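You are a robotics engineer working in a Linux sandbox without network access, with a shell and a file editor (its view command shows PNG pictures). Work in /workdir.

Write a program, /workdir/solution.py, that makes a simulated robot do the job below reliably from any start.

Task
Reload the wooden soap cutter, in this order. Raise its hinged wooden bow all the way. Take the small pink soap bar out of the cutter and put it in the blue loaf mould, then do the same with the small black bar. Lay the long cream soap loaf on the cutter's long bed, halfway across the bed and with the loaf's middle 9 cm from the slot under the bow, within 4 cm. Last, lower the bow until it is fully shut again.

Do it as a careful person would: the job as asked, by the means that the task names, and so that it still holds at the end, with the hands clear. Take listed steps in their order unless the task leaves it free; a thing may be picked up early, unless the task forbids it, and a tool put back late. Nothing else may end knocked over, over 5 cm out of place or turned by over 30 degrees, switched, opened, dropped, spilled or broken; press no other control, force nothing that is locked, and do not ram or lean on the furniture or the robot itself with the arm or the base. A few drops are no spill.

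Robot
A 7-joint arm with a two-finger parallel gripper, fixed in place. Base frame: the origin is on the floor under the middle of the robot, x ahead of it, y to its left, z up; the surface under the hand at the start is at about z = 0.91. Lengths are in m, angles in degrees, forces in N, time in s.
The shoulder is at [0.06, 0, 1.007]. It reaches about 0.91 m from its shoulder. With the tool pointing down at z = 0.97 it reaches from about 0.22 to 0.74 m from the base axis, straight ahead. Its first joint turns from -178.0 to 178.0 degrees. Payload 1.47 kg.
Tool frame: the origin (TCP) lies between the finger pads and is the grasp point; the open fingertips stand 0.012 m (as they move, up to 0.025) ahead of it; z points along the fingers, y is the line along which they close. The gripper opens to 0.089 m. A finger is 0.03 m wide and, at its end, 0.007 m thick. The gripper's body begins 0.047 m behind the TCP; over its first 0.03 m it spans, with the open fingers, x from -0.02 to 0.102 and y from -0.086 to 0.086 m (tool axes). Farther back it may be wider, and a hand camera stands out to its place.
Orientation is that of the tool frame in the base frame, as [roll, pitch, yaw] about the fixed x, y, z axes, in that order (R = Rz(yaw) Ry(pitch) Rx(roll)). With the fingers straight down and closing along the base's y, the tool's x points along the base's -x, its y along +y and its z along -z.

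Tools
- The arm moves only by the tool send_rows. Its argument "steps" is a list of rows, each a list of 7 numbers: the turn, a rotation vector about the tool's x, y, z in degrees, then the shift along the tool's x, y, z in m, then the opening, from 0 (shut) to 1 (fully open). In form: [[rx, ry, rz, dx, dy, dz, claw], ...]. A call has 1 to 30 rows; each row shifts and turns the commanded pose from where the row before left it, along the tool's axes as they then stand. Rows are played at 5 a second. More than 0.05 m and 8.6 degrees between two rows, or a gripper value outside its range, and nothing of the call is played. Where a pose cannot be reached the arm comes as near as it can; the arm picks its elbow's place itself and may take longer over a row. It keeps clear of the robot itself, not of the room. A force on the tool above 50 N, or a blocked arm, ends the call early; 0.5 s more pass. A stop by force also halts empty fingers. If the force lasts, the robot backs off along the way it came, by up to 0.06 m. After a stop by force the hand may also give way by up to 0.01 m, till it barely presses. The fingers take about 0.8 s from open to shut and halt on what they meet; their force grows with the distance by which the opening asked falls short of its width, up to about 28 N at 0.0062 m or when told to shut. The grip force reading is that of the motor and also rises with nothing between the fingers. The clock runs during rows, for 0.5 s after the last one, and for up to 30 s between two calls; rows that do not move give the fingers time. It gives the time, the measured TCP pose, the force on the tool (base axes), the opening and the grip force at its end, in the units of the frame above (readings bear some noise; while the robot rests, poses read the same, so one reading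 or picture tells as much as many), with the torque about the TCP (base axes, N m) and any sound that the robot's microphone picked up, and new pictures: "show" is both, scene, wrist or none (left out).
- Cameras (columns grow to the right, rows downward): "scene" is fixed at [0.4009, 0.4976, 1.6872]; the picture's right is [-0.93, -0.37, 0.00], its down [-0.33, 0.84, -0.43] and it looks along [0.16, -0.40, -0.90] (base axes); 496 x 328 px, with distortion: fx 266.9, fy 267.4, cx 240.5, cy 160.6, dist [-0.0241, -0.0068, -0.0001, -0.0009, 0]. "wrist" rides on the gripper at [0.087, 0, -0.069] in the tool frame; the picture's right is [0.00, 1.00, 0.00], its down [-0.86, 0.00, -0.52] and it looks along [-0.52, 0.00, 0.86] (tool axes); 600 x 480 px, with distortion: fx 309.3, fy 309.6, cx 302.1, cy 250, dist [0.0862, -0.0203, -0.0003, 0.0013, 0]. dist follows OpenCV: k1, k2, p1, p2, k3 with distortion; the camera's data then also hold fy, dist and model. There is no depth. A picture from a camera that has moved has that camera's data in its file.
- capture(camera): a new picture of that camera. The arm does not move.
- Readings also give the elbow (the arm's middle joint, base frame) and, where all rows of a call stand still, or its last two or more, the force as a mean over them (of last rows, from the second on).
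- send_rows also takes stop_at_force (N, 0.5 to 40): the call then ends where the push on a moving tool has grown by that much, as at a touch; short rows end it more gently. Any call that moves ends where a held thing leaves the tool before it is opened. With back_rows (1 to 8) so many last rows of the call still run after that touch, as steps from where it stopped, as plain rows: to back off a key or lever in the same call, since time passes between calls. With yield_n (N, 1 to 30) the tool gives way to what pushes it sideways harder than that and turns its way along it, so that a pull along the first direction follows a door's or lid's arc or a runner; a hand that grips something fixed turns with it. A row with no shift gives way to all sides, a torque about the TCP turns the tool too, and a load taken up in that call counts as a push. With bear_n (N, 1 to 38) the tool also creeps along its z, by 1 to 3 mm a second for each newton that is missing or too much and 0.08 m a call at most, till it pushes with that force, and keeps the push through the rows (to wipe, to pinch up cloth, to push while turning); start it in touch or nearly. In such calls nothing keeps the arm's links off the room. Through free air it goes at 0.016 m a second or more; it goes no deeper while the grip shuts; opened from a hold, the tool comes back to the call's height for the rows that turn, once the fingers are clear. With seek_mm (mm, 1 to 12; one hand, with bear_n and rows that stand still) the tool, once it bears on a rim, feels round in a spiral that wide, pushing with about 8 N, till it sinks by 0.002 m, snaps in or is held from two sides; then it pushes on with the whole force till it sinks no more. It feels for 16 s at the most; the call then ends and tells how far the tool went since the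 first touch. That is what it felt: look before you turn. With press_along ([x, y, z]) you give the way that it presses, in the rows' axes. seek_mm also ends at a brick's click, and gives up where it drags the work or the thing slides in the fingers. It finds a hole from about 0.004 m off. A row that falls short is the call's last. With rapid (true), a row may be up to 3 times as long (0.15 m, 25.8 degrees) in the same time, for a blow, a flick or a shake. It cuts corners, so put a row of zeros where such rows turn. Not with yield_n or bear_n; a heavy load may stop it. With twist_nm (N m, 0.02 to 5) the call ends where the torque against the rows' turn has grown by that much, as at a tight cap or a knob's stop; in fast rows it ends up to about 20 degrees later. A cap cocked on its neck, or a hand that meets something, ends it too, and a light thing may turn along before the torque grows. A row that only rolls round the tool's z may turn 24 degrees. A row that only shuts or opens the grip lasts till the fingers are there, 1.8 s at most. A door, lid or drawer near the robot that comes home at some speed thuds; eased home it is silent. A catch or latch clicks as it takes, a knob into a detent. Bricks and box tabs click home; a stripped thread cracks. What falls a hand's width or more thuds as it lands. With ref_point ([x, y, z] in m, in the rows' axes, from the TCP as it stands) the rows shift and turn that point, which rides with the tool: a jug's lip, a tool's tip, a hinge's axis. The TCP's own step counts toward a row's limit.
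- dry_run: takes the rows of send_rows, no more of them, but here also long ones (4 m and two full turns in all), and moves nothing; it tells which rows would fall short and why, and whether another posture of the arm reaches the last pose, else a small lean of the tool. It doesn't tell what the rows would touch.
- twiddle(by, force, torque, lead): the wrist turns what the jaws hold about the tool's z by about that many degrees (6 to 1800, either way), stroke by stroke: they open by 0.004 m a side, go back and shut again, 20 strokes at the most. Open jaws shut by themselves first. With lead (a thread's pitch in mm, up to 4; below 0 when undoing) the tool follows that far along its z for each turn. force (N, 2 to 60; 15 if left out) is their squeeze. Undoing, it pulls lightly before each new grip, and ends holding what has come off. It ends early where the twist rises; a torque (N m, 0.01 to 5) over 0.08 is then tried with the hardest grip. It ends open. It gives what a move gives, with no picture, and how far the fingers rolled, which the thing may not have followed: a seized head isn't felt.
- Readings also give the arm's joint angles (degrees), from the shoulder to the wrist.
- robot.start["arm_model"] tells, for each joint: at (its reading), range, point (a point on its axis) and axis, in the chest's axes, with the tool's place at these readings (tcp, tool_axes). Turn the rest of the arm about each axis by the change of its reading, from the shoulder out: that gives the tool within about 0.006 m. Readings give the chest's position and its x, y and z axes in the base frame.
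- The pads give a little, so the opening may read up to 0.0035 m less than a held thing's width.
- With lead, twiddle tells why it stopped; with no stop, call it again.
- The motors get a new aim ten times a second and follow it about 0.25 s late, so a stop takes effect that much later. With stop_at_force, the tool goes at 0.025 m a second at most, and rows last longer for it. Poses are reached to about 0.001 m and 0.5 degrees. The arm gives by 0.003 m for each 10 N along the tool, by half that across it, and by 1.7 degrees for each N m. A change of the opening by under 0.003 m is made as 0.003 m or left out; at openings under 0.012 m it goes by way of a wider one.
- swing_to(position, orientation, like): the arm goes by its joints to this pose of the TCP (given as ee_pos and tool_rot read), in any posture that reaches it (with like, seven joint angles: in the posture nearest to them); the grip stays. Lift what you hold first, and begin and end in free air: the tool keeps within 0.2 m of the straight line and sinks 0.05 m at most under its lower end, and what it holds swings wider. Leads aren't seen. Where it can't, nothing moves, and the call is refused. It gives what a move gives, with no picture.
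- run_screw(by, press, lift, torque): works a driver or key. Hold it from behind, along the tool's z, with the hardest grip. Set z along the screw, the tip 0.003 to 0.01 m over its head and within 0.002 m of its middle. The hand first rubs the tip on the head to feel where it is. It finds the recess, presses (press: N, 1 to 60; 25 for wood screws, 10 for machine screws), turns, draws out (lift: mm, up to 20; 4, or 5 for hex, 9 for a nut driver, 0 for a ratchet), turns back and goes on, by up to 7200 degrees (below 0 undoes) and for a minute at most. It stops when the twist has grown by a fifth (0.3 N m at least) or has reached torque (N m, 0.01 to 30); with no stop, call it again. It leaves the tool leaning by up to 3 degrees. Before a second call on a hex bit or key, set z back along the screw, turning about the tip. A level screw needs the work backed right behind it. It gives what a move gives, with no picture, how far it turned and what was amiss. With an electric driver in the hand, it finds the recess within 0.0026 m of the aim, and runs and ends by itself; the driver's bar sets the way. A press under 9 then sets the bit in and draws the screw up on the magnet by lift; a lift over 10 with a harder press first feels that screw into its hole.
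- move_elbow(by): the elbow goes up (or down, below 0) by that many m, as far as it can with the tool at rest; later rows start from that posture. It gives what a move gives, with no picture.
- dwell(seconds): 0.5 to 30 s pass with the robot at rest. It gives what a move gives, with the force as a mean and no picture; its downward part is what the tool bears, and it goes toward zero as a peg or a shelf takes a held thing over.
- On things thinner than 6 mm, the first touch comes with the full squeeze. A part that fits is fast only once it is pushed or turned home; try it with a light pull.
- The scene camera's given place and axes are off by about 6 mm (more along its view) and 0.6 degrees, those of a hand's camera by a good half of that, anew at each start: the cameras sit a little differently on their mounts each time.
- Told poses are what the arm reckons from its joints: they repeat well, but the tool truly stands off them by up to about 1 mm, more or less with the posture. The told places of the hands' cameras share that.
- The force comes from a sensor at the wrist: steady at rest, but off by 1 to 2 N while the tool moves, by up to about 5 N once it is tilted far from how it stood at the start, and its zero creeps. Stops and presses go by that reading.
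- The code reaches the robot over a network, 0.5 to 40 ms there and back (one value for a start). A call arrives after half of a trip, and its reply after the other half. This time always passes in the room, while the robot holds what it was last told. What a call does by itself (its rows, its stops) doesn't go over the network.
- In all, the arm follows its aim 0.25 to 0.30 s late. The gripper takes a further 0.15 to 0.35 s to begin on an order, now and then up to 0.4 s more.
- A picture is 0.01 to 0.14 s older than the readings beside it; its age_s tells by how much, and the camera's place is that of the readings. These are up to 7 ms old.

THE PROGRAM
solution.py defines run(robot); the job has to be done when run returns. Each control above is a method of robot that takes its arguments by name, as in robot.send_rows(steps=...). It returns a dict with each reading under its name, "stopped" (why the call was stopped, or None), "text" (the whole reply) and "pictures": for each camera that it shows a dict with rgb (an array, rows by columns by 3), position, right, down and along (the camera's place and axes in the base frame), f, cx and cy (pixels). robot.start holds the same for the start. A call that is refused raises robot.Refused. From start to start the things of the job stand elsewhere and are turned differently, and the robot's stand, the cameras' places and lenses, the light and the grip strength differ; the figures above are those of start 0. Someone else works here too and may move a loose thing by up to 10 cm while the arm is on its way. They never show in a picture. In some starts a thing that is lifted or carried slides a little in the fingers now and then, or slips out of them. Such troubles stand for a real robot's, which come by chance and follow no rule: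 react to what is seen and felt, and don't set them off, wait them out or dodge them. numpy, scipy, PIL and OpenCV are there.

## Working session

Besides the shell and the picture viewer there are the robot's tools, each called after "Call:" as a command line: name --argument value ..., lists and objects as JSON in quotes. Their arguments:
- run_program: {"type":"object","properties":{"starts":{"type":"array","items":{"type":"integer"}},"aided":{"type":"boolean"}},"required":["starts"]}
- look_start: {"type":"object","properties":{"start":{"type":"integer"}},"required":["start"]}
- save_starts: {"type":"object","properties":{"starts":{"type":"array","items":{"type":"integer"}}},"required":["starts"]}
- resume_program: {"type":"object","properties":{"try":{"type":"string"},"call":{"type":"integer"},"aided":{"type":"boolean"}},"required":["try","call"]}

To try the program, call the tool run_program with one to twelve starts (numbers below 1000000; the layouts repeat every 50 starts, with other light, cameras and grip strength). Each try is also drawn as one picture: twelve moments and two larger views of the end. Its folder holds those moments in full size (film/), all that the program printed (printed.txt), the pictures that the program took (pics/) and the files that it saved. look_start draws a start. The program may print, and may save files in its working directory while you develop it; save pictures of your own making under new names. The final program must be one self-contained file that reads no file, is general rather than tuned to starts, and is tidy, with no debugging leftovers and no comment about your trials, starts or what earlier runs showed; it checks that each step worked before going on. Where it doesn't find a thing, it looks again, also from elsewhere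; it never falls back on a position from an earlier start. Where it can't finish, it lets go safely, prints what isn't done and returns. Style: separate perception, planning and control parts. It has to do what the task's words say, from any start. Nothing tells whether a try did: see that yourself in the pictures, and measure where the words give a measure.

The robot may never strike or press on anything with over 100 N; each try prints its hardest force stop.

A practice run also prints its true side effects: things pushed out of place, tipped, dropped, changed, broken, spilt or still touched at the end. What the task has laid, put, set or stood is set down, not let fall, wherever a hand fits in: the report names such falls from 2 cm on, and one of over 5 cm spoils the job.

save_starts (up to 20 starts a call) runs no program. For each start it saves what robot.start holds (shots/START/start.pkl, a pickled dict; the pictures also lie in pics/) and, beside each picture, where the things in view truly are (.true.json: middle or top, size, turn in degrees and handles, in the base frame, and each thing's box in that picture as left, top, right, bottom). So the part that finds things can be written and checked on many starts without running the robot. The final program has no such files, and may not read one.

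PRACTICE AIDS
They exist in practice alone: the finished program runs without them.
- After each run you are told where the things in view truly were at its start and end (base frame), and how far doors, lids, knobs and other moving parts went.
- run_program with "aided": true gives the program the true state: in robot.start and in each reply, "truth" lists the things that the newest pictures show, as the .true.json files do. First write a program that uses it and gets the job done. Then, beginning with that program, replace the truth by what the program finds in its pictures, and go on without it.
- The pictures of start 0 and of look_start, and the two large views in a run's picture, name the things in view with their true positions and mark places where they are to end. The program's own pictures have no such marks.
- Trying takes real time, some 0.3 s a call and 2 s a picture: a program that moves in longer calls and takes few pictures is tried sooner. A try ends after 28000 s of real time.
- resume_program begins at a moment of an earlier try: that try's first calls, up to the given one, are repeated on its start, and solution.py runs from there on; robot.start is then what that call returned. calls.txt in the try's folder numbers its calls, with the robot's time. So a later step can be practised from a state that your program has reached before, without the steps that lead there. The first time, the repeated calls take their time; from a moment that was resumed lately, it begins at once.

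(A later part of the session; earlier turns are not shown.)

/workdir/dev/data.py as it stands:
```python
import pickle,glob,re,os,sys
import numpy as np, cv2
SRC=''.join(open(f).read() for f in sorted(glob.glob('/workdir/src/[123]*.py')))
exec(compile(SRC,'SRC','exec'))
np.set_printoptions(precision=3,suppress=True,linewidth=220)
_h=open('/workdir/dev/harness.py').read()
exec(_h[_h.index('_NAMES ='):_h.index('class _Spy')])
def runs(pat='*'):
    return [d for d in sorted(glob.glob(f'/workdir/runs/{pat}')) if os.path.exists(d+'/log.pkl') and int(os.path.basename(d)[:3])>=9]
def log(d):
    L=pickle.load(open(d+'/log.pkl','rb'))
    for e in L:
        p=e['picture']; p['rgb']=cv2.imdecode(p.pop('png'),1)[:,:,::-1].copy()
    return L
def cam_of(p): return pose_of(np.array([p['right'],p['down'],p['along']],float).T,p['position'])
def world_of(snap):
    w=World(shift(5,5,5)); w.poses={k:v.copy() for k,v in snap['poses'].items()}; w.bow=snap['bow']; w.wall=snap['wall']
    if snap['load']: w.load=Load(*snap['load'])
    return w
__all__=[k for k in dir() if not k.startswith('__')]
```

```bash
cd /workdir; cat src/50_job.py src/40_control.py
```

```text
# ======================================================================== the job

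TRIES = 7
BOW_MARKS = (BOW_SHUT, 24.0, 47.0, BOW_OPEN)
OVERVIEWS = from_polar([(azimuth, 0.33, 1.27, 0.0, -40.0, 0.0) for azimuth in (35.0, 0.0, 70.0)])


class Job:
    """The steps of the job, each checked by touch and by sight."""

    def __init__(self, robot):
        self.arm = Arm(robot)
        self.world = World(shift(*robot.start["pictures"]["scene"]["position"]))
        self.eyes = Eyes(self.world)
        self.steps = self.steps_for((PINK, BLACK, LOAF))

    # ---------------------------------------------------------------- looking

    def glance(self, camera="wrist", wanted=None):
        """Bring the world up to date from one picture; gives the things that were found."""
        picture = self.arm.picture(camera)
        return self.eyes.observe(picture, camera, self.arm.pose, self.arm.width, wanted)

    def lookouts(self):
        """Tool poses to search from: high over the counter, then over the mould and the cutter."""
        yield from OVERVIEWS
        for holder in (MOULD, CUTTER):
            if holder in self.world.poses and self.world.wall is not None:
                yield plan_look(self.world, holder, self.arm.pose, [])

    def inspect(self, name):
        """Find a thing from close by, from elsewhere if it does not show; gives all that showed with it."""
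        viewpoints = []
        for lookout in itertools.chain((None, None), self.lookouts()):
            if lookout is not None:
                self.travel(lookout)
                if name not in self.glance(wanted=name) and name not in self.glance("scene", name):
                    continue
            if name in self.world.poses and self.world.wall is not None:
                self.travel(plan_look(self.world, name, self.arm.pose, viewpoints))
                self.arm.lift_elbow()
                found = self.glance(wanted=name)
                if name in found:
                    return found
                viewpoints.append(self.arm.pose @ WRIST_CAMERA)
                self.glance("scene", name)
        raise Impasse(f"the {name} is nowhere to be seen")

    def survey(self):
        self.glance("scene")
        self.glance()
        for name in (CUTTER, MOULD, LOAF):
            self.persist(self.inspect, name)

    # ----------------------------------------------------------------- moving

    def travel(self, goal):
        route, cost = plan_route(self.world, self.arm.pose, self.arm.last_joint, self.arm.width, goal)
        if cost >= FORBIDDEN:
            raise Setback("there is no free way")
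        self.check_move(self.arm.follow(route))

    def approach(self, name, offset):
        """Go to a pose that is given in the frame of a thing, and see that the thing is still there."""
        def goal():
            return (self.world.bow_frame() if name == CUTTER else self.world.poses[name]) @ offset

        expected = goal()
        self.travel(expected)
        if name not in self.glance(wanted=name):
            self.inspect(name)
            self.travel(goal())
        if has_moved(expected, goal()):
            raise Setback(f"the {name} is not where it was")

    def check_move(self, completed, trouble=None):
        self.check_load()
        if not completed:
            self.world.dead_ends.append(self.arm.pose)
            raise Setback(trouble or self.arm.reply["stopped"] or "a pose was out of reach")

    def check_load(self):
        load = self.world.load
        if load and not self.arm.holds(load.width):
            self.world.let_go(self.arm.pose)
            raise Setback(f"the {load.name} slipped out of the fingers")

    def get_clear(self):
        """After a setback: let go of what is not carried, and back out into free air."""
        if not self.world.load:
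            self.arm.grip(min(self.arm.width + PICK_PLAY, FULL_OPENING))
        way_out = plan_way_out(self.world, self.arm.pose, self.arm.width)
        self.arm.slide(way_out, 0.008)

    def persist(self, step, *arguments):
        """Carry out a step, trying again after setbacks."""
        for _ in range(TRIES):
            try:
                return step(*arguments)
            except Setback as setback:
                reason = str(setback)
                print(f"Trying again: {reason}.")
                self.get_clear()
        raise Impasse(reason)

    # ---------------------------------------------------------------- the bow

    def turn_bow(self, goal):
        """Turn the bow, stroke by stroke, until it is felt and seen to be at its stop."""
        way = 1 if goal == BOW_OPEN else -1
        self.inspect(CUTTER)
        for push, tolerance in ((2.2, 1.5), (4.0, 3.5)):
            for mark in BOW_MARKS[::way]:
                if mark == goal or (mark - self.world.bow) * way > 8.0:
                    self.grip_bow(mark)
                    if mark == goal:
                        self.bow_to_stop(goal, way, push)
                    else:
                        self.swing_bow(mark)
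                    self.arm.grip(BOW_OPENING)
                    self.check_move(self.arm.slide(self.arm.pose @ shift(z=-APPROACH)))
            self.inspect(CUTTER)
            if (goal - self.world.bow) * way < tolerance:
                return
        raise Setback("the bow is not at its stop")

    def grip_bow(self, end):
        world = self.world
        grip, cost = plan_stroke(world, world.bow, end)
        if cost >= FORBIDDEN:
            raise Setback("the bow cannot be reached")
        self.arm.grip(BOW_OPENING)
        self.approach(CUTTER, grip @ shift(z=-APPROACH))
        if end < min(world.bow, BOW_OPEN) and not world.in_place(LOAF):
            raise Relapse("the loaf has left its place")
        self.reach_for(world.bow_frame() @ grip, BOW_WIDTH, "bow")

    def swing_bow(self, end):
        """Turn the gripped bow about its hinge; gives the force that it pushes back with."""
        world, arm = self.world, self.arm
        angles = np.r_[np.linspace(world.bow, end, int(abs(end - world.bow) / 1.5) + 2)[1:], end, end]
        arc = bow_frame(world.poses[CUTTER], angles) @ inverse(world.bow_frame()) @ arm.pose
        if not arm.follow(arc, stop_at_force=14.0):
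            raise Setback("the bow is blocked")
        if not arm.holds(BOW_WIDTH):
            raise Setback("the bow slipped out of the fingers")
        world.bow = end
        hinge = world.bow_frame()
        shutting = np.cross(arm.pose[:3, 3] - hinge[:3, 3], hinge[:3, 1])
        return arm.force @ shutting / np.linalg.norm(shutting)

    def bow_to_stop(self, stop, way, push):
        """Turn the gripped bow on in small steps until it pushes back harder by `push`."""
        friction = way * self.swing_bow(stop - way * np.clip((stop - self.world.bow) * way - 2.0, 0.0, 3.0))
        for beyond in np.linspace(0.0, 3.0, 6):
            if way * self.swing_bow(stop + way * beyond) > friction + push:
                break
        self.world.bow = stop

    def reach_for(self, grasp, width, name):
        """From just behind a grasp, go in and shut the fingers on something of that width."""
        self.check_move(self.arm.slide(grasp @ shift(z=-APPROACH + 0.005)))
        arrived = self.arm.feel_towards(grasp, force=4.0) or difference(self.arm.pose, grasp)[0] < 0.003
        self.check_move(arrived, f"the fingers met something on their way to the {name}")
        self.arm.grip(0.0)
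        if not self.arm.holds(width, slack=0.008):
            raise Setback(f"the fingers did not get hold of the {name}")

    # --------------------------------------------------------------- the soap

    def is_in_place(self, name):
        """Look whether a piece of soap is in its place, and find it if it is not."""
        if name not in self.inspect(holder_of(name)) or not self.world.in_place(name):
            self.inspect(name)
        return self.world.in_place(name)

    def move_soap(self, name):
        """Take a piece of soap to its place, by way of the counter if it needs a new grip."""
        for _ in range(9):
            if self.world.load:
                self.set_down()
            elif self.is_in_place(name):
                return
            else:
                axis, grasp, cost = plan_pick(self.world, name)
                if cost < FORBIDDEN:
                    self.pick_up(name, axis, grasp)
                elif name == LOAF and self.world.is_over(CUTTER, self.world.poses[name][:3, 3]):
                    self.shove_loaf()
                else:
                    raise Setback(f"the {name} cannot be gripped where it is")
        raise Setback(f"the {name} does not stay in its place")

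    def shove_loaf(self):
        """Push the loaf along the bed, where it lies too near the fence for a finger."""
        world, arm = self.world, self.arm
        path, cost = plan_shove(world)
        if cost >= FORBIDDEN:
            raise Setback("the loaf cannot be reached where it is")
        arm.grip(SHOVE_OPENING)
        self.approach(LOAF, inverse(world.poses[LOAF]) @ path[0])
        for pose, force in zip(path[1:], (4.0, 9.0, 9.0, 9.0)):
            self.check_move(arm.feel_towards(pose, force), "the fingers met something while pushing the loaf")
        world.move(LOAF, path[2] @ inverse(path[1]) @ world.poses[LOAF])

    def pick_up(self, name, axis, grasp):
        world, arm = self.world, self.arm
        width, grip = 2 * SOAP[name][axis], inverse(world.poses[name]) @ grasp
        arm.grip(width + PICK_PLAY)
        self.approach(name, grip @ shift(z=-APPROACH))
        self.reach_for(world.poses[name] @ grip, width, name)
        world.take(name, axis, arm.pose, arm.width)
        self.check_move(arm.slide(shift(z=APPROACH) @ arm.pose, 0.01))
        self.glance()

    def set_down(self):
        world, arm = self.world, self.arm
        name, holder = world.load.name, holder_of(world.load.name)
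        place = plan_set_down(world, arm.pose)
        self.travel(place.hover)
        if holder not in self.glance(wanted=holder) and not place.parked:
            self.inspect(holder)
            self.travel(place.hover)
        expected, place = place, plan_set_down(world, arm.pose, place)
        if has_moved(expected.tool, place.tool, 0.03):
            raise Setback(f"the place for the {name} is not where it was")
        self.check_move(arm.slide(place.hover))
        self.lower(place)

    def lower(self, place):
        """Lower the load until it rests, let go of it and rise."""
        world, arm = self.world, self.arm
        arm.feel_towards(shift(z=-0.006 * (place.gap < 0.002)) @ place.tool, force=3.5, slow_for=0.02)
        is_down = arm.pose[2, 3] - place.tool[2, 3] < 0.007
        self.check_move(is_down, f"the {world.load.name} met something on its way down")
        arm.grip(place.opening)
        world.let_go(arm.pose)
        self.check_move(arm.slide(shift(z=place.hover[2, 3] - arm.pose[2, 3]) @ arm.pose, 0.008))

    # ---------------------------------------------------------- the whole job

    def steps_for(self, names):
        return [("raise the bow", self.turn_bow, BOW_OPEN),
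                *((f"move the {name} to the {holder_of(name)}", self.move_soap, name) for name in names),
                ("shut the bow", self.turn_bow, BOW_SHUT)]

    def reload(self):
        """Take the steps in their order, look the result over, and mend it if need be."""
        self.survey()
        for _ in range(3):
            try:
                while self.steps:
                    self.persist(*self.steps[0][1:])
                    self.steps.pop(0)
            except Relapse as relapse:
                print(f"Going back: {relapse}.")
            astray = [name for name in SOAP if not self.persist(self.is_in_place, name)]
            if not astray and not self.steps:
                return
            self.steps = self.steps_for(astray)
        raise Impasse("the soap does not stay in its place")

    def give_up(self):
        """Set down whatever is still carried, and move the hand clear."""
        if self.world.load:
            place = plan_set_down(self.world, self.arm.pose, park=True)
            self.travel(place.hover)
            self.lower(place)
        self.travel(OVERVIEWS[0])


def run(robot):
    job = Job(robot)
    try:
        job.reload()
        print("The cutter is reloaded.")
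    except (Impasse, robot.Refused) as reason:
        undone = "; ".join(step[0] for step in job.steps) or "the last check"
        print(f"Stopped, as {reason}. Not done: {undone}.")
        try:
            job.persist(job.give_up)
        except (Impasse, robot.Refused) as reason:
            print(f"The hand is not clear, as {reason}.")

# ======================================================================== control


class Setback(Exception):
    """A step went wrong and may be tried again."""


class Relapse(Exception):
    """What an earlier step has done no longer holds."""


class Impasse(Exception):
    """The job cannot go on."""


class Arm:
    """Moves the tool along poses, each move counted from where the tool was last read."""

    def __init__(self, robot):
        self.robot = robot
        self.opening = FULL_OPENING
        self._read(robot.start)

    def _read(self, reply):
        self.reply = reply
        rotation = Rotation.from_euler("xyz", reply["tool_rot"], degrees=True)
        self.pose = pose_of(rotation.as_matrix(), reply["ee_pos"])
        self.width = reply["grip_width"]
        self.force = np.array(reply.get("mean force", reply["wrist_force"]), float)
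        self.last_joint = reply["joint angles"][-1]

    def _stand_still(self, **options):
        self._read(self.robot.send_rows(steps=[[0.0] * 6 + [self.opening / FULL_OPENING]], **options))

    def picture(self, camera):
        self._stand_still(show=camera)
        return self.reply["pictures"][camera]

    def follow(self, poses, **guard):
        """Play the poses as rows.  False if the arm was stopped or fell short on the way."""
        steps = inverse(np.r_[self.pose[None], poses[:-1]]) @ poses
        rows = np.c_[turn_vector(steps), steps[:, :3, 3], np.full(len(steps), self.opening / FULL_OPENING)]
        for part in np.array_split(rows, -(-len(rows) // 30)):
            self._read(self.robot.send_rows(steps=part.tolist(), **guard))
            if self.reply["stopped"] or "out of reach" in self.reply["text"]:
                return False
        return True

    def slide(self, goal, step=0.015):
        """Go straight to a pose through free air, and come to rest there."""
        return self.follow(np.r_[straight(self.pose, goal, step), goal[None]])

    def feel_towards(self, goal, force, slow_for=0.012):
        """Go straight to a pose, the last stretch slowly.  False if a touch ends it sooner."""
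        way = straight(self.pose, goal, 0.002)
        slow = min(len(way), round(slow_for / 0.002))
        return self.follow(np.r_[way[:-slow][::-3][::-1], way[-slow:]], stop_at_force=force)

    def grip(self, opening):
        self.opening = min(opening, FULL_OPENING)
        self._stand_still()

    def holds(self, width, slack=0.0045):
        return self.opening == 0.0 and abs(self.width - width) < slack

    def lift_elbow(self):
        """Bring the elbow back on top if it has wandered to one side."""
        outward = carry(self.pose, [(0.0, 0.0, -FLANGE_TO_TCP)])[0] - SHOULDER
        sideways = np.cross(Z, outward) / np.hypot(*outward[:2])
        if abs((self.reply["elbow"] - SHOULDER) @ sideways) > 0.04:
            try:
                self._read(self.robot.move_elbow(by=0.15))
            except self.robot.Refused:
                pass
```

```bash
cd /workdir; cat src/30_planning.py
```

```text
# ======================================================================= planning
# Poses are chosen by their cost: about 1 for each wish that is just missed, and
# FORBIDDEN or more for a collision or a pose out of reach.

FORBIDDEN = 30.0
APPROACH = 0.06
SAG = 0.025  # how far a load may slide down in the fingers between two pictures
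PICK_PLAY, RELEASE_PLAY = 0.015, 0.004
BOW_OPENING, SHOVE_OPENING = 0.038, 0.025


def has_moved(expected, found, limit=0.015):
    distance, angle = difference(expected, found)
    return distance > limit or angle > 8.0


def crowding(poses, boxes, obstacles):
    """Cost of the moving boxes coming near the obstacles, for each pose."""
    frames = poses[:, None] @ boxes.frames
    half = np.broadcast_to(boxes.half, frames.shape[:2] + (3,))
    wanted = boxes.margin[:, None] + obstacles.margin
    middles = frames[..., :3, 3].reshape(-1, 3)
    outside = np.maximum(np.abs(carry(inverse(obstacles.frames), middles))
                         - obstacles.half[:, None], 0.0)
    apart = np.sqrt((outside ** 2).sum(-1)).T.reshape(frames.shape[:2] + (-1,))
    n, b, o = np.nonzero(apart < np.linalg.norm(boxes.half, axis=1)[:, None] + wanted)
    gap = box_gaps(frames[n, b], half[n, b], obstacles.frames[o], obstacles.half[o])
    cost = np.zeros(apart.shape)
    cost[n, b, o] = (2 * np.clip(1 - gap / wanted[b, o], 0, 1) ** 2
                     + np.minimum(excess(-gap, 0.0, 0.001), 1.0) * FORBIDDEN + excess(-gap, 0.0, 0.001))
    return cost.max(axis=1).sum(axis=1)


def polar(poses):
    """Tool poses about the first joint: azimuth, radius, height, lean (2) and spin.

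    The spin is the way that the hand camera points, from straight outwards; the last
    joint stands at about its negative.
    """
    x, y = poses[:, 0, 3] - SHOULDER[0], poses[:, 1, 3] - SHOULDER[1]
    azimuth = np.degrees(np.arctan2(y, x))
    local = turn(Z, -azimuth) @ poses
    axis = np.cross(-Z, local[:, :3, 2])
    sine = np.maximum(np.linalg.norm(axis, axis=1), 1e-9)
    lean = axis * (np.degrees(np.arctan2(sine, -local[:, 2, 2])) / sine)[:, None]
    upright = turn(-lean) @ local
    spin = np.degrees(np.arctan2(upright[:, 1, 0], upright[:, 0, 0]))
    return np.c_[azimuth, np.hypot(x, y), poses[:, 2, 3], lean[:, :2], spin]


def from_polar(coordinates):
    azimuth, radius, height, lean_x, lean_y, spin = np.asarray(coordinates, float).T
    lean = np.stack([lean_x, lean_y, 0 * spin], axis=-1)
    return (shift(*SHOULDER[:2]) @ turn(Z, azimuth) @ shift(radius, 0.0, height)
            @ turn(lean) @ turn(Z, spin) @ FINGERS_DOWN)


def strain(world, poses):
    """Cost of the arm being stretched, folded, twisted, or where it got stuck before."""
    shoulder = (inverse(poses) @ np.r_[SHOULDER, 1.0])[:, :3]
    span = np.hypot(np.hypot(shoulder[:, 0], shoulder[:, 1]) - WRIST_OFFSET,
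                    shoulder[:, 2] + FLANGE_TO_TCP)
    roll = np.abs(np.degrees(np.arctan2(shoulder[:, 1], -shoulder[:, 0])))
    stuck = sum(8 * np.exp(-(distance / 0.04) ** 2 - (angle / 15.0) ** 2)
                for distance, angle in (difference(dead_end, poses) for dead_end in world.dead_ends))
    return (stuck + excess(span, ARM_LENGTH - 0.035, 0.025) ** 2
            + excess(span, ARM_LENGTH - 0.004, 0.004) * FORBIDDEN
            + excess(-span, -0.24, 0.03) ** 2 + excess(roll, 125.0, 10.0) ** 2)


def straight(start, goal, step, turn_step=5.0):
    """Poses from just after `start` to `goal`, along a straight line."""
    distance, angle = difference(start, goal)
    count = int(max(1, np.ceil(distance / step), np.ceil(angle / turn_step)))
    part = np.arange(1, count + 1)[:, None] / count
    rotation = start @ turn(part * turn_vector(inverse(start) @ goal))
    return pose_of(rotation[:, :3, :3], start[:3, 3] + part * (goal[:3, 3] - start[:3, 3]))


def off_the_counter(world, poses):
    """Cost of being near or beyond the counter's front edge."""
    return excess(-(inverse(world.wall) @ poses)[:, 0, 3], COUNTER_DEPTH - 0.07, 0.02) ** 2


def plan_route(world, start, last_joint, opening, goal):
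    """Poses from `start` to `goal` round the first joint, lifted and drawn in as needed."""
    boxes, obstacles = world.hand(opening), world.obstacles()
    first, last = polar(np.array([start, goal]))
    first[5] = wrap(first[5] + last_joint) - last_joint

    def route(detour, part):
        lift, inward, upright, pace, early = detour.T[..., None]
        bump = np.sin(np.pi / 2 * np.minimum(1.0, 4 * np.minimum(part, 1 - part)))
        eased = (1 - np.cos(np.pi * part)) / 2
        along = (1 - pace) * part + pace * eased
        turned = along + early * along * (1 - along)
        coordinates = first + np.stack([along] * 3 + [turned] * 3, axis=-1) * (last - first)
        coordinates[..., 1] -= inward * bump
        coordinates[..., 2] += lift * bump
        coordinates[..., 3:5] *= (1 - upright * bump)[..., None]
        return from_polar(coordinates.reshape(-1, 6))

    samples = np.linspace(0.04, 0.96, 20)
    roomy = Boxes(boxes.frames, boxes.half, boxes.margin + 0.008)

    def cost(detour):
        poses = route(detour, samples)
        trouble = crowding(poses, roomy, obstacles) + strain(world, poses)
        if world.load:
            sagged = crowding(shift(z=-SAG) @ poses @ world.load.held, soap_box(world.load.name), obstacles)
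            trouble += np.minimum(off_the_counter(world, poses), 3.0) + np.minimum(sagged, 2 + sagged / 5)
        trouble = trouble.reshape(len(detour), -1)
        return (trouble.max(axis=1) + trouble.mean(axis=1)
                + np.abs(detour) @ (10.0, 6.0, 0.3, 0.1, 0.1))

    seeds = [(0, 0, 0, 0, 0), (0.03, 0.05, 0, 1, 0), (0.1, 0.15, 0, 1, 0)]
    detour, least = np.array(seeds[0], float), cost(np.array(seeds[:1], float))[0]
    if least > 0.3:
        detour, least = minimise(cost, seeds, (0, -0.05, 0, 0, -1), (0.2, 0.3, 1, 1, 1), 6, 20)
    fine = route(detour[None], np.linspace(0, 1, 401))
    distance, angle = difference(fine[:-1], fine[1:])
    rows = np.r_[0.0, np.cumsum(np.maximum(distance / 0.032, angle / 6.0))]
    count = int(np.ceil(rows[-1])) + 2
    speed = np.minimum(1.0, np.minimum(np.arange(count) + 1, count - np.arange(count)) / 3)
    marks = np.interp(np.cumsum(speed) / speed.sum() * rows[-1], rows, np.linspace(0, 1, 401))
    return route(detour[None], marks), least


def plan_way_out(world, now, opening):
    """Pose a short way back along the fingers, or straight up, whichever is freer."""
    ways = [[now @ shift(z=-part * APPROACH) for part in (0.3, 0.6, 1.0)],
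            [shift(z=part * max(COUNTER + 0.16 - now[2, 3], 0.03)) @ now for part in (0.3, 0.6, 1.0)]]
    costs = [(crowding(way, world.hand(opening), world.obstacles()) + strain(world, way)).sum()
             for way in np.array(ways)]
    return ways[int(costs[1] < costs[0] + 1.0)][-1]


def plan_look(world, name, now, avoid):
    """Tool pose from which the hand camera sees a thing, away from earlier viewpoints."""
    points = world.boxes(name).corners().reshape(-1, 3)
    distance = (0.32 if name == CUTTER else 0.25) + 0.05 * min(len(avoid), 2)
    middle = (points.min(axis=0) + points.max(axis=0)) / 2
    azimuth = np.degrees(np.arctan2(*(middle - SHOULDER)[1::-1]))
    obstacles, roomy = world.obstacles(), world.hand(FULL_OPENING).grown(0.015)

    def tool(rows):
        away, sideways, back, spin, pitch = rows.T
        camera = (shift(*middle) @ turn(Z, azimuth) @ turn(X, sideways) @ turn(Y, -back)
                  @ shift(z=away) @ turn(Z, spin - 90) @ FINGERS_DOWN @ turn(X, pitch))
        return camera @ inverse(WRIST_CAMERA)

    def cost(rows):
        poses = tool(rows)
        camera = poses @ WRIST_CAMERA
        seen = carry(inverse(camera), points)
        right, down = np.moveaxis(seen[..., :2] / np.maximum(seen[..., 2:], 0.02), -1, 0)
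        framing = (excess(np.abs(right), 0.75, 0.2) ** 2 + excess(-down, 0.6, 0.2) ** 2
                   + excess(down, 0.17, 0.25) ** 2).mean(axis=1)
        again = sum(excess(-np.linalg.norm(camera[:, :3, 3] - earlier[:3, 3], axis=1), -0.14, 0.04) ** 2
                    for earlier in avoid)
        return (crowding(poses, roomy, obstacles) + strain(world, poses) + 3 * framing + again
                + ((rows[:, 0] - distance) / 0.08) ** 2 + (rows[:, 1] / 25) ** 2
                + (rows[:, 2] / 30) ** 2 + (rows[:, 3] / 120) ** 2 + difference(now, poses)[1] / 150)

    seeds = [(distance, 0, back, spin, -10) for spin in (-80, 0, 80) for back in (5, 30)]
    row, _ = minimise(cost, seeds, (0.18, -45, -30, -120, -30), (0.5, 45, 55, 120, 20), 12)
    return tool(row[None])[0]


def plan_stroke(world, begin, end):
    """Grip on the bow's top bar, in the bow's frame, that can turn it from `begin` to `end`."""
    room = world.room() + world.things(without=(CUTTER,))
    front_post = Boxes(BOW_WOOD.frames[2], BOW_WOOD.half[2], 0.002)
    frames = bow_frame(world.poses[CUTTER], np.array([begin, (begin + end) / 2, end]))

    def grip(rows):
        tilt, along, up = rows.T
        return (BOW_WOOD.frames[0] @ shift(along, 0.0, up) @ turn(Y, BOW_SLOPE - tilt - min(begin, end))
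                @ FINGERS_DOWN)

    def cost(rows):
        grips = grip(rows)
        held = (frames[:, None] @ grips).reshape(-1, 4, 4)
        poses = np.r_[held, (frames[::2, None] @ grips @ shift(z=-APPROACH)).reshape(-1, 4, 4)]
        arm = (crowding(poses, hand(BOW_OPENING), room) + strain(world, poses)).reshape(5, -1).max(axis=0)
        area, _ = pad_contact(inverse(grips) @ BOW_WOOD.frames[0], BOW_WOOD.half[0], BOW_WIDTH)
        return (arm + crowding(grips, fingers(BOW_WIDTH), front_post)
                + crowding(grips, HAND_BODY, BOW_WOOD) + 2 * excess(-area, -7e-4, 5e-4) ** 2
                + ((rows[:, 0] - 38) / 15) ** 2 + ((rows[:, 1] + 0.06) / 0.05) ** 2)

    row, least = minimise(cost, [(38, -0.05, 0.012), (45, -0.07, 0.02)],
                          (20, -0.095, 0.0), (55, -0.03, 0.03), 12)
    return grip(row[None])[0], least


def pad_contact(held, half, width):
    """Area and middle of the patch where the pads lie on a box (given in the tool frame)."""
    x, z = np.meshgrid(np.linspace(-0.0135, 0.0135, 10), fingertip(width) - np.linspace(0.0015, 0.0375, 13))
    pad = np.c_[x.ravel(), np.zeros(x.size), z.ravel()]
    depth = (half - np.abs(carry(inverse(held), pad))).min(axis=-1)
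    inside = np.clip(depth / 0.003 + 0.5, 0.0, 1.0)
    return inside.sum(axis=1) * 0.003 ** 2, inside @ pad / (inside.sum(axis=1)[:, None] + 1e-9)


class Target:
    """A place for a piece of soap: a frame on the surface, and how far the piece may stray."""

    def __init__(self, frame, ways, stray, hover, cost=lambda local, half: 0.0):
        self.frame, self.ways, self.stray = frame, ways, np.array(stray, float)
        self.hover, self.cost = hover, cost

    def poses(self, half, rows):
        """Rows hold: which way round, x, y, yaw, pitch, roll, and the gap to the surface."""
        way, x, y, yaw, pitch, roll, gap = rows.T
        turned = turn(Z, yaw) @ turn(X, pitch) @ turn(Y, roll) @ self.ways[way.astype(int)]
        return self.frame @ shift(x, y, extent(turned, half, Z) + gap) @ turned


def quarter_turns(*axes):
    """The ways round that a box has by a half turn about z and quarter turns about `axes`."""
    ways = [turn(Z, 0.0), turn(Z, 180.0)]
    for axis in axes:
        ways = [way @ turn(axis, angle) for way in ways for angle in (0.0, 90.0, 180.0, 270.0)]
    return np.array(ways)


def mould_target(world, leave_room):
    """On edge on the mould's floor; with `leave_room`, in the end farther from the robot."""
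    frame = world.poses[MOULD] @ shift(z=MOULD_FLOOR)
    if (frame[:3, 3] - SHOULDER) @ frame[:3, 1] < 0:
        frame = frame @ turn(Z, 180.0)

    def cost(local, half):
        near_face = local[:, 1, 3] - extent(local, half, Y)
        return leave_room * (excess(-near_face, -0.0105, 0.008) + excess(-near_face, 0.012, 0.002))

    stray = (0.010, 0.042, 25.0, 20.0, 12.0, 0.04)
    return Target(frame, quarter_turns(X), stray, MOULD_RIM + SAG + 0.005, cost)


def bed_target(world):
    """Along the long bed, halfway across it."""
    frame = world.poses[CUTTER] @ shift(BED_MIDDLE, LOAF_FROM_SLOT, BED_TOP)
    return Target(frame, quarter_turns(Y), (0.0,) * 6, 0.04)


def counter_target(world, name):
    """Upright on the counter, in front of the long bed."""
    frame = world.poses[CUTTER] @ shift(-0.235, 0.13)
    return Target(frame, quarter_turns(Y if name == LOAF else X), (0.05, 0.14, 90.0, 0.0, 0.0, 0.0), 0.04,
                  lambda local, half: 4 * off_the_counter(world, frame @ local))


def final_target(world, name):
    return bed_target(world) if name == LOAF else mould_target(world, leave_room=name == PINK)


class Place:
    """Where the tool lets go of its load, and how it gets there."""

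    def __init__(self, row, tool, hover, opening, cost):
        self.row, self.tool, self.gap, self.opening, self.cost = row, tool, row[-1], opening, cost
        self.hover = shift(z=hover - self.gap) @ tool
        self.parked = False


class Transfer:
    """Plans how one piece of soap is gripped across one of its axes and set down."""

    def __init__(self, world, name, axis, target):
        self.world, self.half, self.axis, self.target = world, SOAP[name], axis, target
        self.pose, self.box = world.poses.get(name), soap_box(name)
        self.width = 2 * self.half[axis]
        self.obstacles = world.obstacles(without=(name,))
        self.heavy = name == LOAF
        self.place_low = np.r_[0, -target.stray[:5], 0.0]
        self.place_high = np.r_[0, target.stray]

    def grasps(self, rows):
        """Rows hold: which way round, tilt about the closing axis, offset, depth."""
        side, tilt, offset, depth = rows.T
        closing = self.pose[:3, self.axis] * side[:, None]
        down = closing * closing[:, 2:] - Z
        down /= np.linalg.norm(down, axis=1, keepdims=True)
        square = pose_of(np.stack([np.cross(closing, down), closing, down], axis=-1), self.pose[:3, 3])
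        return (square @ shift(offset, 0.0, depth - extent(self.pose, self.half, down))
                @ turn(Y, tilt) @ shift(z=-fingertip(self.width)))

    def grip_cost(self, tools, held):
        """A grip is good with much pad on the soap, right above its middle."""
        area, patch = pad_contact(held, self.half, self.width)
        lever = np.linalg.norm((tools[:, :2, :3] @ (held[:, :3, 3] - patch)[..., None])[..., 0], axis=1)
        wanted, tolerated = (1.0e-3, 0.004) if self.heavy else (6.5e-4, 0.015)
        return (4 * excess(-area, -wanted, wanted) ** 2 + excess(-area, -0.3 * wanted, 0.1 * wanted) ** 2 * 8
                + (lever / tolerated) ** 2)

    def pick_cost(self, tools):
        held = inverse(tools) @ self.pose
        opened = hand(min(self.width + PICK_PLAY, FULL_OPENING))
        on_the_way = np.r_[tools, tools @ shift(z=-APPROACH / 2), tools @ shift(z=-APPROACH),
                           shift(z=APPROACH) @ tools]
        trouble = crowding(on_the_way, opened, self.obstacles) + strain(self.world, on_the_way)
        return (trouble.reshape(4, -1).max(axis=0) + crowding(tools, HAND_BODY, self.box.at(self.pose))
                + self.grip_cost(tools, held) + 1.5 * (1 + tools[:, 2, 2]))

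    def place_cost(self, rows, held):
        soap = self.target.poses(self.half, rows)
        tools = soap @ inverse(held)
        local = inverse(self.target.frame) @ soap
        fall = local[:, 2, 3] - self.half[np.abs(local[:, 2, :3]).argmax(axis=1)]
        on_the_way = np.r_[tools, shift(z=self.target.hover - rows[:, 6]) @ tools]
        trouble = (crowding(on_the_way, hand(self.width + RELEASE_PLAY), self.obstacles)
                   + strain(self.world, on_the_way)).reshape(2, -1)
        return (trouble.max(axis=0) + crowding(shift(z=0.007) @ soap, self.box, self.obstacles)
                + self.target.cost(local, self.half) + fall / 0.003 + excess(fall, 0.015, 0.002)
                + ((rows[:, 3:6] / (90.0 if self.target.stray[2] > 45 else 15.0, 8.0, 8.0)) ** 2).sum(axis=1)
                + 1.5 * (1 + tools[:, 2, 2]) + excess(tools[:, 2, 2], -0.35, 0.02))

    def plan_both(self):
        """Best grasp, given that it has to serve for setting down too; and its cost."""
        def cost(rows):
            tools = self.grasps(rows[:, :4])
            return self.pick_cost(tools) + self.place_cost(rows[:, 4:], inverse(tools) @ self.pose)

        depth = min(0.035 if self.heavy else 0.02, 2 * extent(self.pose, self.half, Z) - 0.006)
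        seeds = np.array([(side, tilt, 0, depth, way, 0, y, 0, 0, 0, 0)
                          for side in (-1, 1) for tilt in (-20, 15, 50)
                          for way in range(len(self.target.ways))
                          for y in {-0.8 * self.target.stray[1], 0.8 * self.target.stray[1]}])
        tools = self.target.poses(self.half, seeds[:, 4:]) @ inverse(self.pose) @ self.grasps(seeds[:, :4])
        seeds = seeds[tools[:, 2, 2] < -0.3]
        if not len(seeds):
            return None, np.inf
        row, least = minimise(cost, seeds, np.r_[0, -45, -0.02, 0.003, self.place_low],
                              np.r_[0, 65, 0.02, 0.045, self.place_high])
        return self.grasps(row[None, :4])[0], least

    def plan_place(self, held, now, earlier=None):
        """Best place for soap held as `held`; close to an earlier plan if there is one."""
        def cost(rows):
            turning = difference(now, self.target.poses(self.half, rows) @ inverse(held))[1]
            if not earlier:
                return self.place_cost(rows, held) + turning / 60
            straying = np.linalg.norm(rows[:, 1:3] - earlier.row[1:3], axis=1)
            return self.place_cost(rows, held) + turning / 10 + (straying / 0.012) ** 2

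        seeds = [earlier.row] if earlier else [
            (way, 0, y, 0, 0, 0, 0) for way in range(len(self.target.ways))
            for y in {-0.8 * self.target.stray[1], 0.8 * self.target.stray[1]}]
        row, least = minimise(cost, seeds, self.place_low, self.place_high, 20)
        tool = self.target.poses(self.half, row[None])[0] @ inverse(held)
        rising = shift(z=np.linspace(0, self.target.hover - row[-1], 4)) @ tool
        opening = min(self.width + np.linspace(RELEASE_PLAY, PICK_PLAY, 6),
                      key=lambda width: crowding(rising, fingers(width), self.obstacles).max() - 30 * width)
        return Place(row, tool, self.target.hover, opening, least)


def plan_pick(world, name):
    """The axis to grip a piece of soap across, the grasp, and the cost.

    If no grasp serves for the final place, one is chosen for standing it on the counter.
    """
    axes = [axis for axis in range(3) if abs(world.poses[name][2, axis]) < 0.7
            and 2 * SOAP[name][axis] < FULL_OPENING - PICK_PLAY]
    for target in (final_target(world, name), counter_target(world, name)):
        best = min([(axis,) + Transfer(world, name, axis, target).plan_both() for axis in axes],
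                   key=lambda plan: plan[2], default=(None, None, np.inf))
        if best[2] < FORBIDDEN:
            break
    return best


def plan_set_down(world, now, earlier=None, park=False):
    """The final place of the load or, if this grip cannot get it there, one on the counter."""
    load = world.load
    if not park and not (earlier and earlier.parked):
        transfer = Transfer(world, load.name, load.axis, final_target(world, load.name))
        place = transfer.plan_place(load.held, now, earlier)
        if place.cost < FORBIDDEN:
            return place
        if earlier:
            return plan_set_down(world, now)
    transfer = Transfer(world, load.name, load.axis, counter_target(world, load.name))
    place = transfer.plan_place(load.held, now, earlier)
    place.parked = True
    return place


def plan_shove(world):
    """Tool poses that push the loaf by one end towards its place on the bed, and their cost."""
    bed, half = bed_target(world).frame, SOAP[LOAF]
    loaf = inverse(bed) @ world.poses[LOAF]
    x, y, z = loaf[:3, 3]
    end = carry(loaf, [np.sign(y * loaf[1, 1]) * half[1] * Y])[0]
    face = bed @ shift(end[0], end[1], z) @ turn(Z, -90 * np.sign(y))
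    ahead, aside = abs(y), -np.sign(y) * np.clip(x, -0.17 * abs(y), 0.17 * abs(y))
    travel = np.array([(-0.015, 0.0, APPROACH), (-0.015, 0.0, 0.0), (ahead, aside, 0.0),
                       (ahead - 0.015, aside, 0.0), (ahead - 0.03, aside, APPROACH)])
    obstacles = world.obstacles(without=(LOAF,))

    def path(rows):
        side, lean, roll, height = rows.T
        tips = shift(z=height) @ turn(X, roll) @ turn(Y, -lean) @ shift(-0.015) @ turn(Z, side)
        return face @ shift(*travel.T)[:, None] @ tips @ FINGERS_DOWN @ shift(z=-fingertip(SHOVE_OPENING))

    def cost(rows):
        poses = path(rows).reshape(-1, 4, 4)
        trouble = crowding(poses, hand(SHOVE_OPENING), obstacles) + strain(world, poses)
        return (trouble.reshape(len(travel), -1).max(axis=0)
                + (((rows[:, 1:] - (10, 0, 0)) / (40, 20, 0.02)) ** 2).sum(axis=1))

    seeds = [(side, lean, 0, 0.005) for side in (0, 180) for lean in (10, 45)]
    row, least = minimise(cost, seeds, (0, 5, -25, -0.01), (0, 60, 25, 0.018), 12)
    return path(row[None])[:, 0], least
```

```bash
cd /workdir; cat dev/rim.py dev/replay.py dev/harness.py dev/build.py; ls dev runs
```

```text
from data import *
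import data
def setup(run,call):
    L=log(runs(run)[0]); e=[k for k in L if k['call']==call][0]
    w=World(shift(5,5,5)); E=Eyes(w)
    for k in L[:6]: E.observe(k['picture'],k['camera'],k['tool'],k['width'],k['wanted'])
    v=E.calibrated(e['picture'],e['camera'],e['tool'],e['width']); w=E.world=world_of(e['before'])
    for n in (MOULD,CUTTER): w.poses[n]=e['after']['poses'][n]
    return E,w,v,e
if __name__=='__main__':
  for run,call in (('020_start126',112),('020_start126',114),('020_start126',180),('020_start110',83)):
    E,w,v,e=setup(run,call); name=BLACK
    occ=w.hand(e['width']).grown(0.002).at(e['tool'])+w.things(without=(name,))
    q=_true_pose(name,e['all_truth']); sh=lambda f:f'q {f.quality:.2f} share {f.share:.2f} doubt {1000*f.doubt:.1f} merit {E.merit(name,f,f.share):.2f} err {1000*(f.pose-q)[:3,3]} up {np.abs(f.pose[2,:3]).argmax()}'
    print(run,call); print('  track',sh(Fit(v,MODELS[name],w.poses[name],0,occ,RESTING))); print('  true ',sh(Fit(v,MODELS[name],q,0,occ,LEANING)))
    spots=colour_spots(v,MODELS[name],E.counter,occ)[:3]; print('  spots',spots[:,:2]-q[:2,3])
    for lean in (False,True):
        for way in WAYS_UP:
            print('  ',lean,sh(E.fit_at(v,name,spots[np.linalg.norm(spots-q[:3,3],axis=1).argmin()],way,lean,occ)))
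from data import *
import time
def err(name,p,q):
    yaw=wrap(turn_vector(laid_flat(p)@inverse(laid_flat(q)))[2],360 if name==CUTTER else 180)
    way='' if np.abs(p[2,:3]).argmax()==np.abs(q[2,:3]).argmax() else 'WAY'
    return 1000*np.linalg.norm(p[:3,3]-q[:3,3]),(0 if way else yaw),way
for d in [r for pat in sys.argv[1:] for r in runs(pat)]:
    L=log(d); w=World(shift(5,5,5)); E=Eyes(w); prev=None; tt=0
    for e in L:
        b=e['before']
        if prev:
            a=prev['after']
            if b['bow']!=a['bow']: w.bow=b['bow']
            if a['load'] and not b['load']:
                w.load=None; w.poses[a['load'][0]]=b['poses'][a['load'][0]]
            if b['load'] and not a['load']:
                w.poses.pop(b['load'][0],None); w.load=Load(*b['load'])
        t0=time.process_time(); f=E.observe(e['picture'],e['camera'],e['tool'],e['width'],e['wanted']); t=time.process_time()-t0; tt+=t; prev=e
        out=''
        for n in MODELS:
            T=e['all_truth']
            if w.load and w.load.name==n:
                er=(inverse(e['tool'])[:3,:3]@((e['tool']@w.load.held)[:3,3]-T[_NAMES[n]]['centre']))*1000
                rot=turn_vector(w.load.held@inverse(b['load'][2]))[1]
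                if np.linalg.norm(er)>2.5 or abs(rot)>3: out+=f" held {n} {er.round()} rot {rot:.0f} tilt {T[_NAMES[n]]['tilt']}"
            elif n in f:
                dd,yw,way=err(n,w.poses[n],e['after']['poses'][n]); lim=2.5 if n==e['wanted'] else 7 if e['call']>2 else 25
                if dd>lim or abs(yw)>lim*1.2 or way: out+=f" {'*'*(n==e['wanted'])}{n}({dd:.0f},{yw:.0f}){way}"
                if n==CUTTER and abs(w.bow-e['after']['bow'])>(1.5 if n==e['wanted'] else 4): out+=f" bow {w.bow:.1f}/{e['after']['bow']}"
            elif n==e['wanted']: out+=f' MISSED {n}'
        if out: print(d[-11:],L.index(e) if 0 else [id(x) for x in L].index(id(e)),e['who'],e['wanted'],':',out,flush=True)
    c=w.poses[CUTTER]; print(d[-11:],'wall',(carry(inverse(e['after']['wall']),[c[:3,3]])-carry(inverse(w.wall),[c[:3,3]]))[0,0].round(3),turn_vector(inverse(e['after']['wall'])@w.wall)[2].round(1),'cpu',round(tt),flush=True)

# ---- development harness (not part of the solution) ----
import pickle as _pickle, time as _time, traceback as _tb
np.set_printoptions(precision=4, suppress=True, linewidth=220)
_print, _TRACE = print, []
def print(*a):
    line = ' '.join(map(str, a)); _TRACE.append(line)
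    if not line.startswith(' '): _print(f'[{_CALLS[0]}]', line[:900])
_NAMES = {PINK: 'pink clay soap bar', BLACK: 'charcoal soap bar', LOAF: 'oat soap loaf', MOULD: 'silicone loaf mould'}
_BASEX = {(0.584, -0.011): 0.74, (0.65, -0.006): 0.747, (0.459, 0.38): 0.75, (0.584, 0.06): 0.754, (0.634, 0.123): 0.8, (0.393, 0.504): 0.792, (0.634, 0.1): 0.79, (0.616, -0.006): 0.745, (0.429, 0.421): 0.75, (0.533, 0.454): 0.8, (0.414, 0.406): 0.75, (0.633, -0.006): 0.746, (0.424, 0.473): 0.79, (0.684, -0.018): 0.84, (0.562, 0.044): 0.79, (0.526, -0.01): 0.745, (0.438, 0.359): 0.75, (0.584, 0.093): 0.76, (0.594, 0.044): 0.79, (0.634, 0.077): 0.8, (0.368, 0.528): 0.8, (0.678, -0.006): 0.75, (0.634, 0.041): 0.79, (0.739, -0.056): 0.84, (0.454, 0.446): 0.84, (0.508, 0.389): 0.8, (0.508, 0.459): 0.84, (0.53, 0.451): 0.79, (0.543, 0.424): 0.85, (0.684, 0.085): 0.84, (0.386, 0.511): 0.79, (0.411, 0.485): 0.8, (0.413, 0.554): 0.85, (0.529, -0.007): 0.74, (0.498, 0.47): 0.85, (0.53, -0.007): 0.745, (0.375, 0.438): 0.79, (0.455, 0.518): 0.8}
_TRUTH, _LOG, _CALLS = {}, [], [0]


def _true_pose(name, T, guess=None):
    if name == CUTTER:
        b = T.get('cutter bow')
        if b is None: return None
        ax = b['axis']
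        return shift(*b['pivot'][:2], COUNTER) @ turn(Z, np.degrees(np.arctan2(-ax[0], ax[1])))
    t = T.get(_NAMES[name])
    if t is None: return None
    if name == MOULD: return shift(*t['centre'][:2], COUNTER) @ turn(Z, t['yaw'] + 90)
    if t.get('tilt', 0) > 45 and guess is not None:
        return pose_of(guess[:3, :3], t['centre'])
    return shift(*t['centre']) @ turn(Z, t['yaw'] + (90 if name == LOAF else 0))


class _Spy:
    def __init__(self, robot):
        self._r, self.start, self.Refused = robot, robot.start, robot.Refused
        if 'scene' not in (self.start.get('pictures') or {}):
            self.start = robot.capture(camera='scene')
            if 'ee_pos' not in self.start: self.start = dict(robot.start, pictures=self.start['pictures'])
        self._note(self.start)
    def _note(self, r):
        self.last = r
        now = {t['name']: t for t in r.get('truth', [])}
        for k, t in now.items():
            o = _TRUTH.get(k)
            if o and 'centre' in t and k != 'lid' and 'moves' not in t and np.linalg.norm(np.subtract(o['centre'], t['centre'])) > 0.012 and not (_JOB and _JOB[0].world.load and _NAMES[_JOB[0].world.load.name] == k):
                print('      TRUTH moved', k, o['centre'], o.get('yaw'), '->', t)
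        _TRUTH.update(now)
    def __getattr__(self, k):
        def call(**kw):
            r = getattr(self._r, k)(**kw); _CALLS[0] += 1; self._note(r)
            if 'show' not in kw:
                extra = [l for l in r['text'].split('\n') if not l.startswith(('t:', 'ee_pos', 'tool_rot', 'wrist_force', 'ft_torque', 'grip_', 'joint', 'elbow', 'chest', 'truth'))]
                import inspect as _i
                who = '<'.join(f.function for f in _i.stack()[2:5])
                print(f"  {_CALLS[0]} t{r['t']} {who} n{len(kw.get('steps', []))} p{r['ee_pos']} F{r['wrist_force']} w{r['grip_width']} q{[round(x) for x in r['joint angles']]} e{[round(x, 2) for x in r['elbow']]}", ' '.join(extra)[:150])
            return r
        return call


_JOB = []
if _MODE == 'truth':
    class Eyes:
        def __init__(self, world): self.world = world
        def observe(self, picture, camera, tool, width, wanted):
            w = self.world; T = {t['name']: t for t in _SPY[0].last['truth']}; found = set()
            if w.wall is None and 'cutter bow' in _TRUTH:
                c = _true_pose(CUTTER, _TRUTH); yaw = round(np.degrees(np.arctan2(c[1, 0], c[0, 0])) / 45) * 45
                w.wall = turn(Z, yaw) @ shift(_BASEX[min(_BASEX, key=lambda k: np.hypot(*(k - c[:2, 3])))] + 0.09, 0, COUNTER)
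            for name in (CUTTER, MOULD, LOAF, PINK, BLACK):
                if w.load and w.load.name == name:
                    if _NAMES[name] in T:
                        new = carry(inverse(tool), [T[_NAMES[name]]['centre']])[0]
                        print('      in hand', name, w.load.held[:3, 3], '->', new, T[_NAMES[name]]['tilt'])
                        w.load.held = pose_of(w.load.held[:3, :3], new)
                    continue
                p = _true_pose(name, T, w.poses.get(name))
                if p is not None:
                    w.poses[name] = p; found.add(name)
                    if name == CUTTER: w.bow = T['cutter bow']['now']
            return found

_observe = Eyes.observe
def _logged(self, picture, camera, tool, width, wanted):
    w = self.world
    snap = lambda: dict(poses={k: v.copy() for k, v in w.poses.items()}, bow=w.bow, wall=w.wall, load=w.load and (w.load.name, w.load.axis, w.load.held.copy()))
    before = snap(); t0 = _time.process_time()
    found = _observe(self, picture, camera, tool, width, wanted)
    T = {t['name']: t for t in _SPY[0].last.get('truth', [])}
    import inspect as _i
    who = _i.stack()[2].function
    pic = dict(picture); pic['png'] = cv2.imencode('.png', np.asarray(pic.pop('rgb'), np.uint8)[:, :, ::-1])[1]
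    _LOG.append(dict(call=_CALLS[0], who=who, picture=pic, camera=camera, tool=tool, width=width, wanted=wanted, before=before, after=snap(), found=set(found), truth=T, all_truth=dict(_TRUTH)))
    out = ''
    for name in sorted(found):
        if name in w.poses:
            p = w.poses[name]; q = _true_pose(name, T, p)
            if q is None or _MODE == 'truth': out += f' {name}({p[0,3]:.3f},{p[1,3]:.3f},{p[2,3]:.3f})'
            else: out += f" {name}[{' '.join(f'{1000*x:.0f}' for x in p[:3,3]-q[:3,3])} {wrap(turn_vector(p @ inverse(q))[2], 180):.0f}d]"
    if w.load and _MODE != 'truth' and _NAMES[w.load.name] in T: out += f" held err {np.round(1000*((tool @ w.load.held)[:3,3]-T[_NAMES[w.load.name]]['centre']))}"
    print(f"    {_CALLS[0]} see {camera} in {who} want {wanted}:{out} bow {w.bow:.1f}/{T.get('cutter bow', {}).get('now')} cpu {_time.process_time()-t0:.1f}")
    return found
Eyes.observe = _logged

def _traced(name, show):
    f = globals()[name]
    def g(*a, **k):
        t0 = _time.process_time(); r = f(*a, **k); print(f'    {name}: {show(r)} cpu {_time.process_time()-t0:.1f}'); return r
    globals()[name] = g
_tilt = lambda p: f'tilt {np.degrees(np.arccos(-p[2,2])):.0f}'
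_traced('plan_pick', lambda r: f'axis {r[0]} cost {r[2]:.1f} ' + (_tilt(r[1]) if r[1] is not None else ''))
_traced('plan_set_down', lambda r: f'row {r.row} cost {r.cost:.1f} {_tilt(r.tool)} z {r.tool[2,3]:.4f} open {r.opening:.4f} parked {r.parked}')
_traced('plan_stroke', lambda r: f'cost {r[1]:.1f}')
_traced('plan_route', lambda r: f'rows {len(r[0])} cost {r[1]:.1f}')
_init = Job.__init__
def _job_init(self, robot): _init(self, robot); _JOB[:] = [self]
Job.__init__ = _job_init
if _MODE == 'drop':
    _travel, _DROPPED = Job.travel, set()
    def _dropping(self, goal):
        load = self.world.load
        if load and load.name not in _DROPPED:
            _DROPPED.add(load.name)
            rng = np.random.default_rng(int(abs(goal[0, 3]) * 1e7))
            route, cost = plan_route(self.world, self.arm.pose, self.arm.last_joint, self.arm.width, goal)
            k = max(1, int(rng.uniform(0.1, 1.0) * len(route)))
            self.arm.follow(route[:k]); self.arm.grip(load.width + 0.012); self.arm.grip(0.0)
            print(f'  DROP {load.name} at {k}/{len(route)}')
            self.check_load()
        _travel(self, goal)
    Job.travel = _dropping
_run, _SPY = run, []
def run(robot):
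    _SPY[:] = [_Spy(robot)]
    try: _run(_SPY[0])
    except Exception: print(_tb.format_exc())
    _pickle.dump(_LOG, open('log.pkl', 'wb'))
    open('trace.txt', 'w').write('\n'.join(_TRACE) + '\n')
"""build.py final | eyes | truth"""
import sys,glob
mode=sys.argv[1]
s=''.join(('\n' if i else '')+open(f).read() for i,f in enumerate(sorted(glob.glob('/workdir/src/*.py'))))
if mode!='final': s+=f'\n_MODE = {mode!r}\n'+open('/workdir/dev/harness.py').read()
open('/workdir/solution.py','w').write(s); compile(s,'solution.py','exec'); print(mode,len(s.splitlines()),'lines')
dev:
behind.py
blk.py
bott.py
bowd.py
build.py
cal.py
cal2.py
case.py
col.py
common.py
data.py
explore1.py
explore2.py
explore3.py
far.py
fing.py
fing2.py
fing3.py
harness.py
held.py
hover.py
kin.py
misses.py
mosaic.py
movedtest.py
mw.py
nudges.py
pic.py
plantest.py
relapse.py
replay.py
rim.py
shape.py
shape2.py
shovetest.py
show.py
starts.py
stats.py
stats2.py
strip.py
sv.py
tr.sh
wall.py
xlib.py

runs:
002_start1
004_start0
005_start0
006_start0
007_start0
007_start2
008_start0
009_start0
010_start13
010_start2
010_start25
010_start3
010_start33
010_start38
010_start5
010_start8
011_start1
011_start10
011_start16
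011_start24
011_start29
011_start5
011_start7
011_start9
012_start1
012_start21
012_start24
012_start29
013_start11
013_start13
013_start17
013_start18
013_start28
013_start29
013_start3
013_start33
013_start37
013_start39
013_start8
013_start9
014_start0
014_start10
014_start12
014_start14
014_start15
014_start16
014_start2
014_start4
014_start5
014_start6
014_start7
014_start9
015_start19
015_start20
015_start22
015_start23
015_start25
015_start26
015_start27
015_start30
015_start31
015_start32
015_start34
015_start35
016_start26
017_start26
018_start26
019_start36
019_start38
019_start55
019_start59
019_start63
019_start67
019_start71
019_start75
019_start76
019_start79
019_start83
019_start85
020_start100
020_start103
020_start105
020_start110
020_start113
020_start121
020_start126
020_start133
```

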